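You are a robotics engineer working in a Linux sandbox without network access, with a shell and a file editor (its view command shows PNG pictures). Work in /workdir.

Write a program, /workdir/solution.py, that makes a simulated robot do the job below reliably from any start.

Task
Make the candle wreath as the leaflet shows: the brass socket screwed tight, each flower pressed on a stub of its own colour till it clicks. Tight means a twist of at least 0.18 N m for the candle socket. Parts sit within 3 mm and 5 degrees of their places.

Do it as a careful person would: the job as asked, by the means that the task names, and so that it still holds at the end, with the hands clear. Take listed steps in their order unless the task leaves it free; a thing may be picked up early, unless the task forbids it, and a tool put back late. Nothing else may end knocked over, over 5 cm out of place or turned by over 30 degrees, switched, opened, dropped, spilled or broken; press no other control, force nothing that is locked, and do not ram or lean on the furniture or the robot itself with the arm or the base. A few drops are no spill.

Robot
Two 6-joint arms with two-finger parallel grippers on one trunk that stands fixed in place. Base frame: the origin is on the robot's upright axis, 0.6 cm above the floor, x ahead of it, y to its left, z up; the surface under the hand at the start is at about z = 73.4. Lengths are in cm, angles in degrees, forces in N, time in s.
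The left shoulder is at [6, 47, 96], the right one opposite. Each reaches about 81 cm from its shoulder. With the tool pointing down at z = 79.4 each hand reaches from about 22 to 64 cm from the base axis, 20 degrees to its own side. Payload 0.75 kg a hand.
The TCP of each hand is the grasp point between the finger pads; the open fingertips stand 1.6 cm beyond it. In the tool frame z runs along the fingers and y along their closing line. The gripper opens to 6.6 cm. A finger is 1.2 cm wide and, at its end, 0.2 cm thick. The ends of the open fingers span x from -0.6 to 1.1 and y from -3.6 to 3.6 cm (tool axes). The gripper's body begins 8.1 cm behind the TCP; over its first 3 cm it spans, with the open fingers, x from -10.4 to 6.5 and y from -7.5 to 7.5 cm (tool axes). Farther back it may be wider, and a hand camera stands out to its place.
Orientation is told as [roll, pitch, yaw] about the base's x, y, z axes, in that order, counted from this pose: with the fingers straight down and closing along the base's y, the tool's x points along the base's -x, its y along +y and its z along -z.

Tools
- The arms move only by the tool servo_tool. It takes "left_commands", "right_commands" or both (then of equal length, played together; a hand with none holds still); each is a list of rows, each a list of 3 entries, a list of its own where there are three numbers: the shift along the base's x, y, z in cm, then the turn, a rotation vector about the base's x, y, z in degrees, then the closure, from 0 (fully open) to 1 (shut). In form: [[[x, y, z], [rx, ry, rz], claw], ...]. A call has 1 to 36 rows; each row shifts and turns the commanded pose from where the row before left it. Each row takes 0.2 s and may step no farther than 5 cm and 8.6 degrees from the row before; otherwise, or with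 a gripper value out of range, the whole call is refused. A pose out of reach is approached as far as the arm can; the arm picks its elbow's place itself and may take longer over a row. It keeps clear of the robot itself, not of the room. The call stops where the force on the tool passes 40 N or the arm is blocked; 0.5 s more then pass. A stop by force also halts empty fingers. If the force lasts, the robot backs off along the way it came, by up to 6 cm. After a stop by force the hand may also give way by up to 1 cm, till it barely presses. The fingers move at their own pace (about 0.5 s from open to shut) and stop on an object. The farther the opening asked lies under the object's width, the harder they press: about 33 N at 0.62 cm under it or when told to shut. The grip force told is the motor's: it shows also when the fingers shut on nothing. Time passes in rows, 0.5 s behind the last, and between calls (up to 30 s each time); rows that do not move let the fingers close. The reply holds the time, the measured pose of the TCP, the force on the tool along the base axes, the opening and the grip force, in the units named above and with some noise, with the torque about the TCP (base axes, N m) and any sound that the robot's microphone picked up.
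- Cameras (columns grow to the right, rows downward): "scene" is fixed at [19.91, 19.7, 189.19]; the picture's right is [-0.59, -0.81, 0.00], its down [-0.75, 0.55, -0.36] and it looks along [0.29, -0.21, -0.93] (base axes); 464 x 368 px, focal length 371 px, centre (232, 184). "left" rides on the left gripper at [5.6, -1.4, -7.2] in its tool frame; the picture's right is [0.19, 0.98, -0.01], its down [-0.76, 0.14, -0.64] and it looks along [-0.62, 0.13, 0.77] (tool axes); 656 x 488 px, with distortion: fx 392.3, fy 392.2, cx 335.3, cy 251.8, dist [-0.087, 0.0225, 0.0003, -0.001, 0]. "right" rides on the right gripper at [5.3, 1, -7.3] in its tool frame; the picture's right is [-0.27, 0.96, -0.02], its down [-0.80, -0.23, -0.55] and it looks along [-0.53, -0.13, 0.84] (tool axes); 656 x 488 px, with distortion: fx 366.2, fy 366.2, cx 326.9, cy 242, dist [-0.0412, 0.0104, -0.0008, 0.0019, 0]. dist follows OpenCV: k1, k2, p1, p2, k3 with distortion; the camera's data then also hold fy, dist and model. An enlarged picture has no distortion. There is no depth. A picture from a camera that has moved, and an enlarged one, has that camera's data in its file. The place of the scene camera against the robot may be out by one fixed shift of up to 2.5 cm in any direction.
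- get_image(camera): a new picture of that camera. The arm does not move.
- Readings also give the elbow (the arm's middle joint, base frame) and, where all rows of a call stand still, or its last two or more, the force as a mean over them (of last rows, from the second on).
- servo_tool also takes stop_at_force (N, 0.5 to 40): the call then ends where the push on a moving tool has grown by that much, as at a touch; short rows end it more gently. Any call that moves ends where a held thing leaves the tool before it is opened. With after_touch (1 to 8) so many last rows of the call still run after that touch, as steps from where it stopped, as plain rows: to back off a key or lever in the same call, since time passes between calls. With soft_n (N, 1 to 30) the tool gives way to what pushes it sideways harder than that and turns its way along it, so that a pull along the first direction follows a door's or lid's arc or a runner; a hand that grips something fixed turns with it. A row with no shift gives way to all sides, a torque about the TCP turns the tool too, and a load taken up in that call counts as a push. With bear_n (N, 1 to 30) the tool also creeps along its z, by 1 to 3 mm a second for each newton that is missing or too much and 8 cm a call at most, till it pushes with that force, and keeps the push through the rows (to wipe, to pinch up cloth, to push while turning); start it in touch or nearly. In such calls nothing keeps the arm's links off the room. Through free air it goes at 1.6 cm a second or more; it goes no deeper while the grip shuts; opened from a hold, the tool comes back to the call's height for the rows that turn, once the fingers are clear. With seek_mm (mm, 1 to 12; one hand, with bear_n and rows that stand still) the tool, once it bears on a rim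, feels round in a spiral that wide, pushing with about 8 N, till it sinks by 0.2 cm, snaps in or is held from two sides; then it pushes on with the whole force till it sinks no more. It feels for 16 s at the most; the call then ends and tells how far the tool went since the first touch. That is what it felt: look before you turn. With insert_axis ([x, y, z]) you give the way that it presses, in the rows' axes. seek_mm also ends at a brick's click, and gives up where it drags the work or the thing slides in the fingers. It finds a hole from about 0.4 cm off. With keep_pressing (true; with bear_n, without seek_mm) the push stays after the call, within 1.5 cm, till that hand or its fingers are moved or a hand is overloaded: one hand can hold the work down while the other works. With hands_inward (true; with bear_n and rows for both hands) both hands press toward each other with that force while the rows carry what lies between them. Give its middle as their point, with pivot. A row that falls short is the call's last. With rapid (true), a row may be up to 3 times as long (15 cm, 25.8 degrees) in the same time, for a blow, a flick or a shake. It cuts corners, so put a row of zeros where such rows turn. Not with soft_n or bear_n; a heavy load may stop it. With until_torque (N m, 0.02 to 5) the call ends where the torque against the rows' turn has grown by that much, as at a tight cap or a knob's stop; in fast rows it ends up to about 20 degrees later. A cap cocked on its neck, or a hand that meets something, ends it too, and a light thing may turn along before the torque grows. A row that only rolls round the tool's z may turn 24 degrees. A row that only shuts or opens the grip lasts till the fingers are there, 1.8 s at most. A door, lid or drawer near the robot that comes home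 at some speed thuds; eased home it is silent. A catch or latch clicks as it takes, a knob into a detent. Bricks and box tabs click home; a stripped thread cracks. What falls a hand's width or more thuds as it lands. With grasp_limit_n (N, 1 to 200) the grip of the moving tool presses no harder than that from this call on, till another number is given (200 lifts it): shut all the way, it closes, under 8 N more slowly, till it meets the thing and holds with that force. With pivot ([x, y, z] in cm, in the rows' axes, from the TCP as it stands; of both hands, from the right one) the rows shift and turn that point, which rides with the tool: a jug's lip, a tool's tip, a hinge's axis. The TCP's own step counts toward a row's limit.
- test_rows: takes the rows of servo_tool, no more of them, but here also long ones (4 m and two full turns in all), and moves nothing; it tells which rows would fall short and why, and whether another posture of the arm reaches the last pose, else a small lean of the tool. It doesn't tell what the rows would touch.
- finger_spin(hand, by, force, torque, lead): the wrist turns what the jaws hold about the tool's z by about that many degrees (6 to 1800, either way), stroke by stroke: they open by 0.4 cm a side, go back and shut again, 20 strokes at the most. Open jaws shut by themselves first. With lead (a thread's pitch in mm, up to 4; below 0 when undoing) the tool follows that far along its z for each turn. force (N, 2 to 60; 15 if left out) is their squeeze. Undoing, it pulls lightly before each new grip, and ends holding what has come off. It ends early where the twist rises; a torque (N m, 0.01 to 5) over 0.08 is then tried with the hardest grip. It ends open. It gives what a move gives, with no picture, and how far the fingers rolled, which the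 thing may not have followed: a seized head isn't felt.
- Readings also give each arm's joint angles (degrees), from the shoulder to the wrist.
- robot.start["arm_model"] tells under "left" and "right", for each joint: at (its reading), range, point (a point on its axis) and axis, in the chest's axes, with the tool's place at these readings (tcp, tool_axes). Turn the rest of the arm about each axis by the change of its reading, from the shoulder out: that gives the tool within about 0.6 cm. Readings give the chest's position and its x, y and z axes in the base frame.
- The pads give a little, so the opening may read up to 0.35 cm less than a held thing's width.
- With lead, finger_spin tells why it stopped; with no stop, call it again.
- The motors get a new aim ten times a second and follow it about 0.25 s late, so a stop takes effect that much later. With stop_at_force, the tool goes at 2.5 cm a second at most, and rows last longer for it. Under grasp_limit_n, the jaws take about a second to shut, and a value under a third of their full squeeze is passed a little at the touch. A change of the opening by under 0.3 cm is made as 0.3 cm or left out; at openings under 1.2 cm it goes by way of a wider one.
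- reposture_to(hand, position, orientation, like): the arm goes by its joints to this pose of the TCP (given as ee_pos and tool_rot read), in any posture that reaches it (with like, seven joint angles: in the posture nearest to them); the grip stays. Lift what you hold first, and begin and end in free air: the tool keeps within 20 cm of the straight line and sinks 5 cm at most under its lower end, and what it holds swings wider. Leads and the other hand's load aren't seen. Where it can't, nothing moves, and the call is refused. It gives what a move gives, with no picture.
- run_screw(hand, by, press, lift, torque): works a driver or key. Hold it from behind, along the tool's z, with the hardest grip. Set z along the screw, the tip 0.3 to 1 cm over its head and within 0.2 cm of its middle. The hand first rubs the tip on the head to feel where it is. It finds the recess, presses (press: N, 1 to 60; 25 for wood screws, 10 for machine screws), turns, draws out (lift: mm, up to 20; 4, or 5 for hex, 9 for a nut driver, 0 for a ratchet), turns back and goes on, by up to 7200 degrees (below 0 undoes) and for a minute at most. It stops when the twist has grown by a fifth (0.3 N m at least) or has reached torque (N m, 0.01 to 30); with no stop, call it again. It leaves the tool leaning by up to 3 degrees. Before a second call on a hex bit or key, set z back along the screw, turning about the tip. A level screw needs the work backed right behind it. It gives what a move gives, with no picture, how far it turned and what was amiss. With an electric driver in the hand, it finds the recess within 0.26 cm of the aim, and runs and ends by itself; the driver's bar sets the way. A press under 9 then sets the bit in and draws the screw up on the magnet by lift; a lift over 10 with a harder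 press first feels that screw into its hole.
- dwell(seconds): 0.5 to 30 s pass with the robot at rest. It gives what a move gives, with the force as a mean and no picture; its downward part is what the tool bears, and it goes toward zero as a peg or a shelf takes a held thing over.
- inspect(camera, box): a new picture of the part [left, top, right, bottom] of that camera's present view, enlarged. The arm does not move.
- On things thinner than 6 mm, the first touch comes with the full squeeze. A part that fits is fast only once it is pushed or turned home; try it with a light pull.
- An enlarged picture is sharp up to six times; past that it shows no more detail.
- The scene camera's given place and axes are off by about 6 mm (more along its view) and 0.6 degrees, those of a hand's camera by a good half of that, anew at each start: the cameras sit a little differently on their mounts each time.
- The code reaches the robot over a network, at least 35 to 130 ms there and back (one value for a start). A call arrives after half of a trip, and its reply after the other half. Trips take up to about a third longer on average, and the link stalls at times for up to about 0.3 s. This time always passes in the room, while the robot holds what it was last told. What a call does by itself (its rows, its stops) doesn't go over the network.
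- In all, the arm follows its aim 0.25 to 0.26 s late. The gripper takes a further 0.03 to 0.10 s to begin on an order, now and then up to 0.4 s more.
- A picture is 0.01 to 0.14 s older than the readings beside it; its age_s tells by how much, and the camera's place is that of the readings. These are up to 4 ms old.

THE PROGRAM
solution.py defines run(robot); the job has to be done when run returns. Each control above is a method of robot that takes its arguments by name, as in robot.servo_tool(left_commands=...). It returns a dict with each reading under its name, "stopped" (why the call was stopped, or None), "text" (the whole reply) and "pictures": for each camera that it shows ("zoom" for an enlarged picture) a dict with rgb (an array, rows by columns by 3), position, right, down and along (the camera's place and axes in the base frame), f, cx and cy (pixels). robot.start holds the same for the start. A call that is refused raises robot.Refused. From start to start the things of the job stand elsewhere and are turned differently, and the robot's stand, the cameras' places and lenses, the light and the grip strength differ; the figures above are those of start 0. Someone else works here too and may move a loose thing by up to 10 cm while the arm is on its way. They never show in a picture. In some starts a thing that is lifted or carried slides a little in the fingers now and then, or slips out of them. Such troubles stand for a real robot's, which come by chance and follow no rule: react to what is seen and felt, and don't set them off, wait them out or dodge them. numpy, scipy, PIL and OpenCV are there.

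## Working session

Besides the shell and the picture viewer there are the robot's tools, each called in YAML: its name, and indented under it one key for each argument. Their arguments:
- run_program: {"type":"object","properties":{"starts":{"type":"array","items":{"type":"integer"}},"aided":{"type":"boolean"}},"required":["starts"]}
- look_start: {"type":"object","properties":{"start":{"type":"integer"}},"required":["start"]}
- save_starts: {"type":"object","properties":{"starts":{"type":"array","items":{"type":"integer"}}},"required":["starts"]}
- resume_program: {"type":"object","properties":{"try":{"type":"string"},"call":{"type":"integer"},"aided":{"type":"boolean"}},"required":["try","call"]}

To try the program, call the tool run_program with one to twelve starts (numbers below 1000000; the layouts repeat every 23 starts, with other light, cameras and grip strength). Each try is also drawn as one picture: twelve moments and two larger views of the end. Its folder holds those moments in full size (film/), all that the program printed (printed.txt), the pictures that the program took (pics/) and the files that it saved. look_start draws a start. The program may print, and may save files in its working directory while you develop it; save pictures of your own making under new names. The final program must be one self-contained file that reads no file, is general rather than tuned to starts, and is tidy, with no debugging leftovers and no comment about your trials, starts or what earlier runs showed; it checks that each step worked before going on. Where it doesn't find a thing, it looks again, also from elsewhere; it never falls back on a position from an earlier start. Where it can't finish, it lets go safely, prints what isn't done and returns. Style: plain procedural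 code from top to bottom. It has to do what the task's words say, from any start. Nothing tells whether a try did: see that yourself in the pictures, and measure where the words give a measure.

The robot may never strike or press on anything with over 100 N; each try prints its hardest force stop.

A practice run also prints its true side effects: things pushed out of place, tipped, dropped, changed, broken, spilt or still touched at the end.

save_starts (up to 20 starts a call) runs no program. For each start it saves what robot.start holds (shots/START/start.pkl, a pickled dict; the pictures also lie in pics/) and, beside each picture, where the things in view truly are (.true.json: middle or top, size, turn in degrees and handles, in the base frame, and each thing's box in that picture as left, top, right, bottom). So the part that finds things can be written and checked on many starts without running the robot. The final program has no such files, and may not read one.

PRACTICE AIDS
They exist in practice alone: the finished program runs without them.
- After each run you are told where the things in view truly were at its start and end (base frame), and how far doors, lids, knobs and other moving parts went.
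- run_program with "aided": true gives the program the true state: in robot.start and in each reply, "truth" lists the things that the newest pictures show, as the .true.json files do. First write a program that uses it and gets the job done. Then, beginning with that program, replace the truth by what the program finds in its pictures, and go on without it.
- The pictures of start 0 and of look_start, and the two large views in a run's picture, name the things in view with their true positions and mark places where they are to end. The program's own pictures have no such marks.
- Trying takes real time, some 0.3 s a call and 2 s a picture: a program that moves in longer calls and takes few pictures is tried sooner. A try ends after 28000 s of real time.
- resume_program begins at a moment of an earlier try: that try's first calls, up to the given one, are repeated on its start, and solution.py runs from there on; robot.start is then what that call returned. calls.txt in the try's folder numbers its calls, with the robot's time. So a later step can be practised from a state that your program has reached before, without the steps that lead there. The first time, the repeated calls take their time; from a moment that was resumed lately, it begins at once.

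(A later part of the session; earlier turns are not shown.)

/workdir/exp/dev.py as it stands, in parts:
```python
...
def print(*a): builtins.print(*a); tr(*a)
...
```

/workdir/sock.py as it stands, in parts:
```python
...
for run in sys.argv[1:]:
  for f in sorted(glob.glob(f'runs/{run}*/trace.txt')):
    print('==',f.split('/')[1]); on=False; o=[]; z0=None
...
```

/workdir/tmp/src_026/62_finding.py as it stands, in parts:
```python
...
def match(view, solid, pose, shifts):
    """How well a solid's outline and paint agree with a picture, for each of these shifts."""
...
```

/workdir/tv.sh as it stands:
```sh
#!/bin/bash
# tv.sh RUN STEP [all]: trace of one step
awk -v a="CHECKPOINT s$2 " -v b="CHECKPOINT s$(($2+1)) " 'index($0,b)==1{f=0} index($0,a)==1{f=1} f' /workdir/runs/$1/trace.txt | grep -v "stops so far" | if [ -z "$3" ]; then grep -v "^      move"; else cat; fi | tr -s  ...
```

```bash
cd /workdir && ./tv.sh 026_start24 14 all | cut -c1-150 | sed -n '/bring_over/,$p' | tail -75 | grep -v "base #"; grep -h -A1 "bring_over.*" runs/02[56]*/trace.txt | grep -c lean; for r in runs/02[56]*; do echo -n "$r: "; ./tv.sh $(basename $r) 14 | grep -E "^ q|grasp bow|bring_over|take_post|Trying" | grep -A1 -E "grasp bow|bring_over" | grep -E "^ q" | sed 's/True//; s/None/*/' | tr '\n' ' '; echo; done
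```

```text
 #1109 bring_over left
 q [-53. 36. 95. 78. 39. 68.] lean 52 w 5.74 None
 #1110 take_post right bow
 q [25. 68. 34. 66. 82. -31.] lean 65 w 6.58 None
 fit[219] bow [.11 -.01 .07 1.08 -.9 .24] [.61 .62] at [-11.09 .08 3.44] tilt 1.5 w [5.74]
 fit[221] bow [-0. 0. 0. -.05 .01 -.05] [.61 .62] at [-11.09 .07 3.44] tilt 1.4 w [5.74]
 #1113 enter left bow
 move z83.60 [.14 -.13 .3] [-.1 -.2 -0.] [.5 -1.6 1.9]
 move z83.10 [.02 -.02 .08] [.1 .1 0.] [.6 -.6 2.4]
 move z82.80 [.01 -.02 -.07] [.2 .2 -0.] [.1 -1. 2.]
 move z82.60 [-.01 .01 -.04] [.1 .2 -0.] [1.1 -1.9 2.9]
 move* z82.15 [-.01 -.03 .11] [-.5 -.2 -.1] [-1.6 -.2 3.3]
 move* z81.85 [.04 -.06 .38] [-.3 -.4 -0.] [-6.3 6.5 9.4]
 fit[221] bow [-.02 .02 -0. -.36 -1.42 -.53] [.65 .59] at [-10.87 -.05 1.21] tilt 1.4 w [5.74]
 fit[223] bow [-0. -0. 0. -.02 -0. -.01] [.64 .59] at [-10.87 -.05 1.21] tilt 1.4 w [5.74]
 move* z84.02 [.09 .1 -.05] [-.4 -.2 .3] [4.4 -5.1 -5.2]
 move z83.60 [-.14 .01 -.13] [-.2 .3 -.1] [-3. 4.7 1.4]
 fit[223] bow [.04 -.01 -.04 .41 -.34 .52] [.61 .59] at [-11.02 .05 2.53] tilt .8 w [5.74]
 fit[225] bow [0. 0. -0. 0. -0. -0.] [.61 .59] at [-11.02 .05 2.53] tilt .8 w [5.74]
 move z83.03 [.05 -.14 .02] [-0. -.3 0.] [.7 -1.2 3.2]
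 move z82.73 [-.01 -.05 -.06] [-.2 -.2 .1] [.5 -1.3 2.]
 move z82.53 [.05 .12 .02] [.1 .1 .1] [-1.3 .2 2.3]
 move z82.43 [-.03 .07 -.17] [0. .2 .2] [-2.8 4.1 3.2]
 move z82.38 [.03 -0. .03] [.1 -0. -.1] [1.9 -1.9 -4.4]
 move* z82.08 [-.03 -.08 .15] [-.1 -.1 -.1] [-2.8 3. 4.9]
 move* z81.78 [.11 -.08 .42] [-.2 -.4 -.3] [-4.1 1.9 4.7]
 fit[225] bow [-.03 0. .04 -.35 -2.53 -.73] [.63 .62] at [-10.87 -.04 1.22] tilt 2.4 w [5.74]
 fit[227] bow [-0. -0. 0. -0. 0. -.01] [.63 .62] at [-10.87 -.04 1.22] tilt 2.4 w [5.74]
 move* z84.00 [.07 -.13 .07] [-.2 -.1 -0.] [4. -6.2 -5.]
 move z83.53 [.11 -.09 .1] [-.3 -.1 -.1] [0. 1. 2.5]
 fit[227] bow [.02 0. -.03 .52 -.14 .59] [.59 .58] at [-10.75 -0. 2.73] tilt .5 w [5.74]
 fit[229] bow [-0. -0. 0. .01 -.02 .02] [.59 .58] at [-10.75 -0. 2.73] tilt .5 w [5.74]
 move z82.99 [-.03 -.08 .05] [0. -.4 .1] [1. -.7 2.5]
 move z82.69 [-.07 .07 .08] [.1 -.3 .1] [1. -.7 2.3]
 move z82.49 [-.08 .19 -.13] [.3 .5 .1] [-4.3 5. 2.9]
 move z82.39 [.01 .07 -.01] [.1 .1 -.2] [-3.6 4.7 3.3]
 move z82.34 [.01 .08 -.05] [.1 .1 -.1] [-3.9 4.9 3.2]
 move z82.34 [.01 -.04 -.05] [-.1 .1 0.] [-3.2 6.1 3.3]
 move* z82.04 [-.04 -.03 .1] [-0. .3 .1] [-4.8 5.5 4.7]
 move* z81.74 [.1 -.06 .38] [0. -.2 .1] [-5.7 6.6 7.3]
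 fit[229] bow [.01 -0. 0. -.49 -2.54 -.41] [.64 .62] at [-10.87 -.03 1.23] tilt 2.4 w [5.74]
 fit[231] bow [0. -0. -0. -.04 .01 -.03] [.64 .62] at [-10.87 -.03 1.24] tilt 2.4 w [5.74]
 move* z83.92 [.04 -.02 -.08] [-0. .1 .3] [2.7 -4.1 -5.2]
 move z83.43 [.03 -.28 .13] [-.5 .2 .1] [.5 -.4 1.9]
 fit[231] bow [-.01 -0. .01 .28 -.18 .34] [.62 .59] at [-10.81 -.23 2.73] tilt .4 w [5.74]
 fit[233] bow [-0. 0. 0. .01 -0. .01] [.62 .59] at [-10.81 -.23 2.73] tilt .4 w [5.74]
 move z82.94 [0. -.14 .02] [.2 -.2 -.1] [.8 -1.2 2.6]
 move z82.64 [.05 -.05 -0.] [.3 -.1 -.1] [.3 -.2 2.]
 move z82.44 [-.01 .06 -.05] [0. 0. .2] [-.8 .6 2.1]
 move* z81.99 [0. 0. .16] [-.3 -.1 .2] [-2.9 2.2 4.]
 move* z81.69 [-.03 .03 .1] [-.2 -0. 0.] [-1.7 2.5 2.4]
 move* z81.39 [-.05 .02 .18] [-.2 -0. .1] [-1.4 1.3 3.]
 fit[233] bow [-.01 .03 .01 -.12 -.73 -.38] [.66 .59] at [-10.92 .05 .72] tilt .9 w [5.74]
 fit[235] bow [-0. 0. -0. .05 -0. .03] [.65 .59] at [-10.92 .05 .72] tilt .9 w [5.74]
 #1160 press_home left bow
 move* z81.15 [-.05 .04 .07] [-.3 -.1 -.1] [-2. 3.2 3.4]
 move* z80.75 [-.03 -.01 .38] [-0. -.6 -.3] [-4.9 4.8 6.8]
 push 4 z81.12 [-.02 -.02 -.02] [.3 -.4 -.3] [-1.2 1.7 6.9] q5 45 tw .01
 fit[235] bow [.02 -.02 -.03 -.35 -.54 -.18] [.68 .58] at [-10.88 .02 .34] tilt .1 w [5.74]
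 fit[237] bow [0. 0. 0. -0. -.01 -.01] [.68 .58] at [-10.88 .02 .34] tilt .1 w [5.74]
 #1165 open_hand left
 jaws 6.6 tw before .06
 #1168 check bow
 fit[237] bow [-.04 -.05 .09 .3 .08 -.54] [.69 .65] at [-10.88 .01 .32] tilt .3
RESULT bow [.05 .09 .66]
251
runs/025_start1: 
runs/025_start10:  q [-26. 23. 118. -0. 38. -78.] lean 0 w 1.14   q [-47. 45. 64. 1. 71. 40.] lean 1 w 1.14 * 
runs/025_start6:  q [-26. 51. 75. 45. 63. 66.] lean 39 w 5.61   q [-69. 52. 64. 59. 60. -100.] lean 52 w 5.61 * 
runs/025_start7:  q [-15. 59. 50. 7. 49. -19.] lean 23 w 1.10   q [-55. 37. 86. -27. 44. 68.] lean 24 w 1.10 *  q [62. 49. 67. -1. 64. -12.] lean 1 w 1.10   q [43. 39. 75. -2. 65. -51.] lean 2 w 1.10 * 
runs/026_start0:  q [-21. 29. 105. 2. 39. -16.] lean 8 w 5.60   q [-25. 23. 95. -8. 54. 76.] lean 11 w 3.19 False  q [-25. 33. 97. -9. 46. 68.] lean 7 w 1.14   q [-50. 63. 28. -4. 94. 32.] lean 7 w 1.12 *  q [-46. 64. 50. -42. 106. 133.] lean 57 w 1.12 *  q [-65. 44. 77. 3. 65. 18.] lean 8 w 5.60   q [-54. 50. 55. 7. 71. 119.] lean 8 w 5.60 * 
runs/026_start11:  q [11. 62. 52. -32. 90. -51.] lean 38 w 5.43   q [-62. 42. 84. 65. 55. -111.] lean 52 w 5.35 * 
runs/026_start2:  q [-23. 55. 57. -8. 73. -53.] lean 9 w 5.75   q [-63. 46. 69. -9. 69. -59.] lean 9 w 5.75 *  q [54. 68. 43. 30. 94. 50.] lean 39 w 5.75   q [66. 28. 111. -74. 50. 126.] lean 52 w 5.75 * 
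runs/026_start24:  q [4. 49. 69. -1. 63. -5.] lean 1 w 5.74   q [-64. 56. 49. -0. 76. 57.] lean 1 w 5.74 *  q [-51. 50. 75. -47. 50. 99.] lean 37 w 5.74   q [-53. 36. 95. 78. 39. 68.] lean 52 w 5.74 * 
runs/026_start3:  q [-21. 57. 52. 0. 64. -3.] lean 7 w 5.86   q [-64. 44. 73. 5. 58. -35.] lean 6 w 5.86 *  q [47. 57. 66. 40. 72. 60.] lean 39 w 5.86   q [69. 57. 53. -56. 61. 94.] lean 52 w 5.86 * 
runs/026_start5:  q [-3. 61. 51. -30. 40. -129.] lean 37 w 1.11   q [-51. 42. 82. 5. 94. 8.] lean 38 w 1.11 *  q [-48. 22. 117. -0. 41. 11.] lean 0 w 1.11   q [-48. 47. 59. -0. 75. 41.] lean 1 w 1.11 * 
runs/026_start8:  q [-11. 64. 45. 11. 35. -17.] lean 37 w 5.85   q [-60. 37. 85. 49. 48. -92.] lean 39 w 5.85 * 
runs/026_start9:  q [-11. 48. 70. -1. 62. 6.] lean 1 w 1.17   q [-67. 42. 75. -1. 63. 25.] lean 1 w 1.17 *  q [67. 45. 76. 0. 60. -23.] lean 0 w 1.17   q [46. 35. 83. 2. 61. -44.] lean 2 w 1.17 * 
```

```bash
cd /workdir && cat > ent.py <<'E'
# ent.py RUNPREFIX.. : enter attempts per kind
import sys,re,glob,collections
S=collections.defaultdict(list)
for run in sys.argv[1:]:
  for f in sorted(glob.glob(f'runs/{run}*/trace.txt')):
    kind=None
    for l in open(f):
        m=re.match(r'\s+#\d+ enter \w+ (.*)',l)
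        if m: kind=m[1].strip(); ends=[]; low=False; last=None; continue
        if not kind: continue
        if 'move*' in l:
            if last: ends.append(last); last=None; low=False
            else: low=True
        elif 'move ' in l: low=False
        elif 'fit[' in l and low: last=re.search(r'at (\[.*?\]) tilt (\S+)',l).groups()
        elif re.match(r'\s+#\d+ (press_home|screw_down)',l) or l.startswith('Trying'):
            if last: ends.append(last)
            S[kind].append((f.split('/')[1],len(ends),not l.startswith('Trying'),ends)); kind=None
for k,v in S.items(): print(k,''.join(str(n)+('' if ok else '!') for _,n,ok,_ in v))
import os
for k in os.environ.get('K','').split(','):
  for r,n,ok,e in S[k]:
    if n>1 or k=='bow': print(r[4:],' '.join(re.sub(r'\s+',' ',a)+b for a,b in e))
E
K=bow,candle,chimney python3 ent.py 025 026
```

```text
ring 131121111111
socket 212122213211
arc 11112112111311111311121112112111311111111111312
pink flower 114121113211311211111121121112111212212141211113
yellow flower 111111212311111112211111215211213221211311236111
bow 1228!11242141
candle 12114151131
chimney 11111221231
start10 [-10.74 -0.02 0.57]0.6
start6 [-10.63 -0.05 1.21]0.7 [-10.72 0.07 0.74]0.9
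start7 [-10.31 0.09 1.21]0.6 [-10.36 0.04 0.67]0.8
start0 [-10.7 -0.09 1.58]3.5 [-10.77 -0.35 1.62]1.2 [-10.76 -0.35 1.64]1.1 [-10.79 -0.1 1.31]0.2 [-10.68 -0.11 1.35]0.2 [-10.69 -0.14 1.36]0.5 [-10.58 -0.33 1.42]1.0 [-10.67 -0.15 1.38]1.0
start0 [-10.7 -0.05 0.42]0.2
start11 [-10.32 0. 0.63]1.1
start2 [-10.89 0.03 1.18]0.3 [-10.94 -0.05 0.73]0.1
start24 [-10.87 -0.05 1.21]1.4 [-10.87 -0.04 1.22]2.4 [-10.87 -0.03 1.24]2.4 [-10.92 0.05 0.72]0.9
start3 [-11.06 0.08 1.24]0.5 [-11.09 0.03 0.82]0.4
start5 [-10.47 -0.03 0.29]0.4
start8 [-11.09 -0.04 1.21]2.4 [-11.05 -0.06 1.24]0.5 [-11.07 -0.04 1.21]0.7 [-11.09 0.05 0.57]0.7
start9 [-10.97 -0.01 0.65]1.2
start6 [-0.05 -0.03 3.6 ]0.2 [0.02 0.02 3.22]0.1
start11 [ 0.02 -0. 3.45]0.3 [ 0.03 -0.01 3.46]0.2 [ 0.02 -0.06 3.49]0.5 [-0.04 0.04 3.14]0.2
start24 [ 0.05 -0.05 3.78]2.5 [ 0.06 -0.02 3.7 ]0.3 [ 0.09 -0.07 3.8 ]0.1 [ 0. -0.01 3.63]0.2 [-0.01 0.02 3.17]0.2
start8 [0.05 0.05 3.75]0.4 [0.35 0.1 3.93]1.1 [0.01 0.02 3.32]0.1
start2 [-0.05 0.1 1.1 ]0.1 [-0.05 -0.05 0.61]0.4
start24 [ 0.02 -0.11 1.4 ]0.5 [ 0. -0.02 0.58]0.3
start5 [ 0.12 -0.03 1.35]0.5 [ 0.08 -0.09 0.53]0.2
start8 [0.18 0.08 1.5 ]0.9 [0.08 0.03 1.11]0.1 [-0.06 0.03 0.35]0.7
```

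```bash
cd /workdir && ./tv.sh 026_start0 14 all | cut -c1-150 | sed -n '/enter/,$p' | grep -v "base #" | awk '/fit/{c++; if(c%2==1) next} {print}' | head -50
```

```text
 #975 enter left bow
 move z82.51 [.08 .09 .1] [-.2 -.2 .1] [.8 -.5 1.5]
 move z82.01 [-.1 -0. .14] [-.1 .1 0.] [-2. 1.9 3.]
 move z81.71 [-.18 0. -.14] [.2 .2 -.1] [-3.6 3.3 2.6]
 move z81.51 [-.08 -.05 .05] [0. .1 -.1] [-5.2 3.2 3.6]
 move z81.41 [-.08 -.08 .14] [-.1 -.1 -.2] [-6.1 4.2 5.7]
 move z81.36 [-.1 -.15 .2] [-.2 -.2 -.4] [-9.1 6.7 7.5]
 move z81.36 [-.09 -.2 .21] [-.3 -.1 -.2] [-5. 1.8 8.]
 move* z81.06 [-.06 -.2 .51] [-.6 -.1 -.4] [-7.3 4.9 11.9]
 fit[213] bow [0. .01 0. -.07 .14 -.39] [.56 .64] at [-10.7 -.09 1.58] tilt 3.5 w [1.1]
 move* z83.36 [.41 .54 -.54] [.8 .3 .7] [3.6 -2.5 -5.3]
 move z82.51 [.4 .39 -.52] [.6 -0. 1.] [-4. 2.7 3.]
 fit[215] bow [-0. -0. 0. -0. -0. -.01] [.56 .64] at [-10.25 .41 2.04] tilt .8 w [1.12]
 move z82.02 [.11 .15 -.09] [-.1 .1 0.] [-4.9 3.4 2.1]
 move z81.72 [.06 .18 .04] [0. .1 0.] [-4.1 3.3 3.]
 move z81.52 [-.12 -.07 .03] [0. .1 -.2] [-5.3 4.4 3.6]
 move z81.42 [-.1 -.11 .12] [.1 .1 -.2] [-9.1 6.4 5.9]
 move z81.37 [-.09 -.19 .15] [-.1 -.1 -.3] [-6.9 5.6 7.6]
 move z81.37 [-.08 -.24 .17] [-.4 -.2 -.1] [-2.9 1.5 6.3]
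 move* z81.07 [-.08 -.26 .46] [-.5 -.5 -.2] [-2.3 1.9 9.7]
 move* z80.77 [-.04 -.33 .77] [-.7 -.5 -.3] [-10.5 8.3 14.8]
 fit[217] bow [-0. -0. -0. -.01 -0. .01] [.55 .63] at [-10.77 -.35 1.62] tilt 1.2 w [1.1]
 move* z83.33 [.47 .38 -.33] [.1 -.1 .6] [5.9 -4.4 -5.9]
 move z82.51 [.13 .32 -.28] [.4 .3 .4] [-4.6 4.6 3.]
 fit[219] bow [-0. 0. 0. -0. 0. -.02] [.56 .64] at [-10.5 .36 2.29] tilt .7 w [1.12]
 move z82.01 [.09 .02 -.18] [.1 -.1 .2] [-5. 4. 2.2]
 move z81.71 [.1 .01 .05] [0. -.1 .4] [-3. 2.4 1.6]
 move z81.51 [-.06 -.03 .04] [-.2 -0. -.1] [-5.1 4. 4.4]
 move z81.41 [-.07 -.07 .13] [-0. .1 -.3] [-7. 5.8 6.2]
 move z81.36 [-.09 -.15 .18] [-.3 -.3 -.4] [-4.1 2.8 7.5]
 move z81.36 [-.09 -.16 .18] [-.3 -.2 -.4] [-4.1 1.6 8.8]
 move* z81.06 [-.02 -.23 .51] [-.6 .1 0.] [-4.3 4.5 12.1]
 move* z80.76 [-.03 -.34 .79] [-.8 -.3 -.1] [-7.9 6.5 15.4]
 fit[221] bow [-0. -0. -0. -.01 .01 -.01] [.57 .64] at [-10.76 -.35 1.64] tilt 1.1 w [1.1]
 move* z83.34 [.27 .37 -.62] [.3 .2 .6] [5.1 -4.4 -4.7]
 move z82.50 [-.02 .33 -.5] [.5 .5 .6] [-4.2 3.9 2.5]
 fit[223] bow [-0. 0. -0. -0. .02 -.01] [.6 .65] at [-10.71 .59 1.48] tilt 4.5 w [1.12]
 move z82.48 [.45 .28 -.08] [.3 -.4 .4] [1.3 -.6 2.]
 move z82.18 [.03 -0. .02] [-.2 .1 .1] [1.1 -.6 1.5]
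 move z81.98 [-.02 .01 -.13] [-.1 .2 -.1] [.3 -.3 2.1]
 move* z81.53 [-.1 -.01 .17] [0. .2 -.2] [-2.7 2.8 4.7]
 move* z81.23 [-.12 -.13 .46] [-.1 -.2 -.3] [-7.8 8.1 9.7]
 fit[225] bow [-0. 0. 0. -0. .04 -.07] [.6 .62] at [-10.79 -.1 1.31] tilt .2 w [1.12]
 move* z83.49 [-.19 .05 -.02] [.2 -.1 -.2] [5.1 -3.7 -5.5]
 move z82.97 [-.25 .02 -.08] [.3 .1 -.4] [-4.2 3. 2.9]
 fit[227] bow [0. -0. -0. 0. -.02 .01] [.62 .62] at [-10.95 .06 2.51] tilt .3 w [1.12]
 move z82.46 [.08 -.02 .16] [-.3 0. .2] [-2.7 2.8 2.7]
 move z82.16 [.05 .02 .04] [-.1 0. .3] [-3.6 2.7 2.9]
 move z81.96 [-.01 .05 -.06] [.1 .1 .2] [-4.9 3.5 2.7]
 move* z81.51 [.01 -.1 .21] [-.1 -.1 -.1] [-7.3 6. 7.4]
```

```bash
cd /workdir && cat > tmp/t41.py <<'E'
import sys,re,glob,numpy as np
R=[]
for f in sorted(glob.glob('runs/02[56]*/trace.txt')):
    kind=None; prev=''
    for l in open(f):
        if 'bring_over' in prev and ' q ' in l: q=[float(x) for x in re.search(r'\[(.*)\]',l)[1].split()]; lean=float(l.split('lean')[1].split()[0])
        prev=l
        m=re.match(r'\s+#\d+ enter \w+ (.*)',l)
        if m: kind=m[1].strip(); n=0; low=False; continue
        if not kind: continue
        if 'move*' in l: low=True
        elif 'move ' in l: low=False
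        elif 'fit[' in l and low: n+=1; low=False
        elif re.match(r'\s+#\d+ (press_home|screw_down)',l) or l.startswith('Trying'): R.append(q+[lean,n]); kind=None
R=np.array(R)
for name,c,ed in(('q2',R[:,2],[20,35,45,55,70,90,150]),('q4',R[:,4],[10,30,45,60,80,130]),('q3',abs(R[:,3]),[0,15,30,50,70,140]),('lean',R[:,6],[0,10,20,30,40,50,80])):
    print(name,' '.join('%d-%d: %.1f(%d)'%(a,b,R[(c>=a)&(c<b),7].mean(),((c>=a)&(c<b)).sum()) for a,b in zip(ed,ed[1:]) if ((c>=a)&(c<b)).any()))
E
python3 tmp/t41.py; grep -h "Trying\|FAILED" runs/02[56]*/trace.txt | sort | uniq -c
```

```text
q2 20-35: 2.1(8) 35-45: 1.6(28) 45-55: 1.5(72) 55-70: 1.4(40) 70-90: 1.5(32) 90-150: 1.7(21)
q4 10-30: 2.0(2) 30-45: 1.7(49) 45-60: 1.7(65) 60-80: 1.2(78) 80-130: 2.7(7)
q3 0-15: 1.6(146) 15-30: 1.4(39) 30-50: 1.3(10) 50-70: 1.8(4) 70-140: 3.0(2)
lean 0-10: 1.5(54) 10-20: 1.2(5) 20-30: 1.5(89) 30-40: 1.7(35) 40-50: 1.7(9) 50-80: 1.9(9)
      1 FAILED 14 the bow could not be fitted
      1 FAILED 15 the candle could not be fitted
      1 FAILED 5 the arc could not be fitted
      3 Trying again: the arc has slipped out of the fingers
      4 Trying again: the arc is not where it was
      1 Trying again: the base is not where it was
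      1 Trying again: the bow does not go in
      1 Trying again: the bow has slipped out of the fingers
      1 Trying again: the bow is not where it was
      6 Trying again: the fingers do not get round the base
      1 Trying again: the fingers have missed the base
      4 Trying again: the left arm does not reach its goal
      3 Trying again: the pink flower is not where it was
      1 Trying again: the ring has slipped out of the fingers
      1 Trying again: the socket has shifted
      1 Trying again: the socket has slipped out of the fingers
      1 Trying again: the socket sits askew
```

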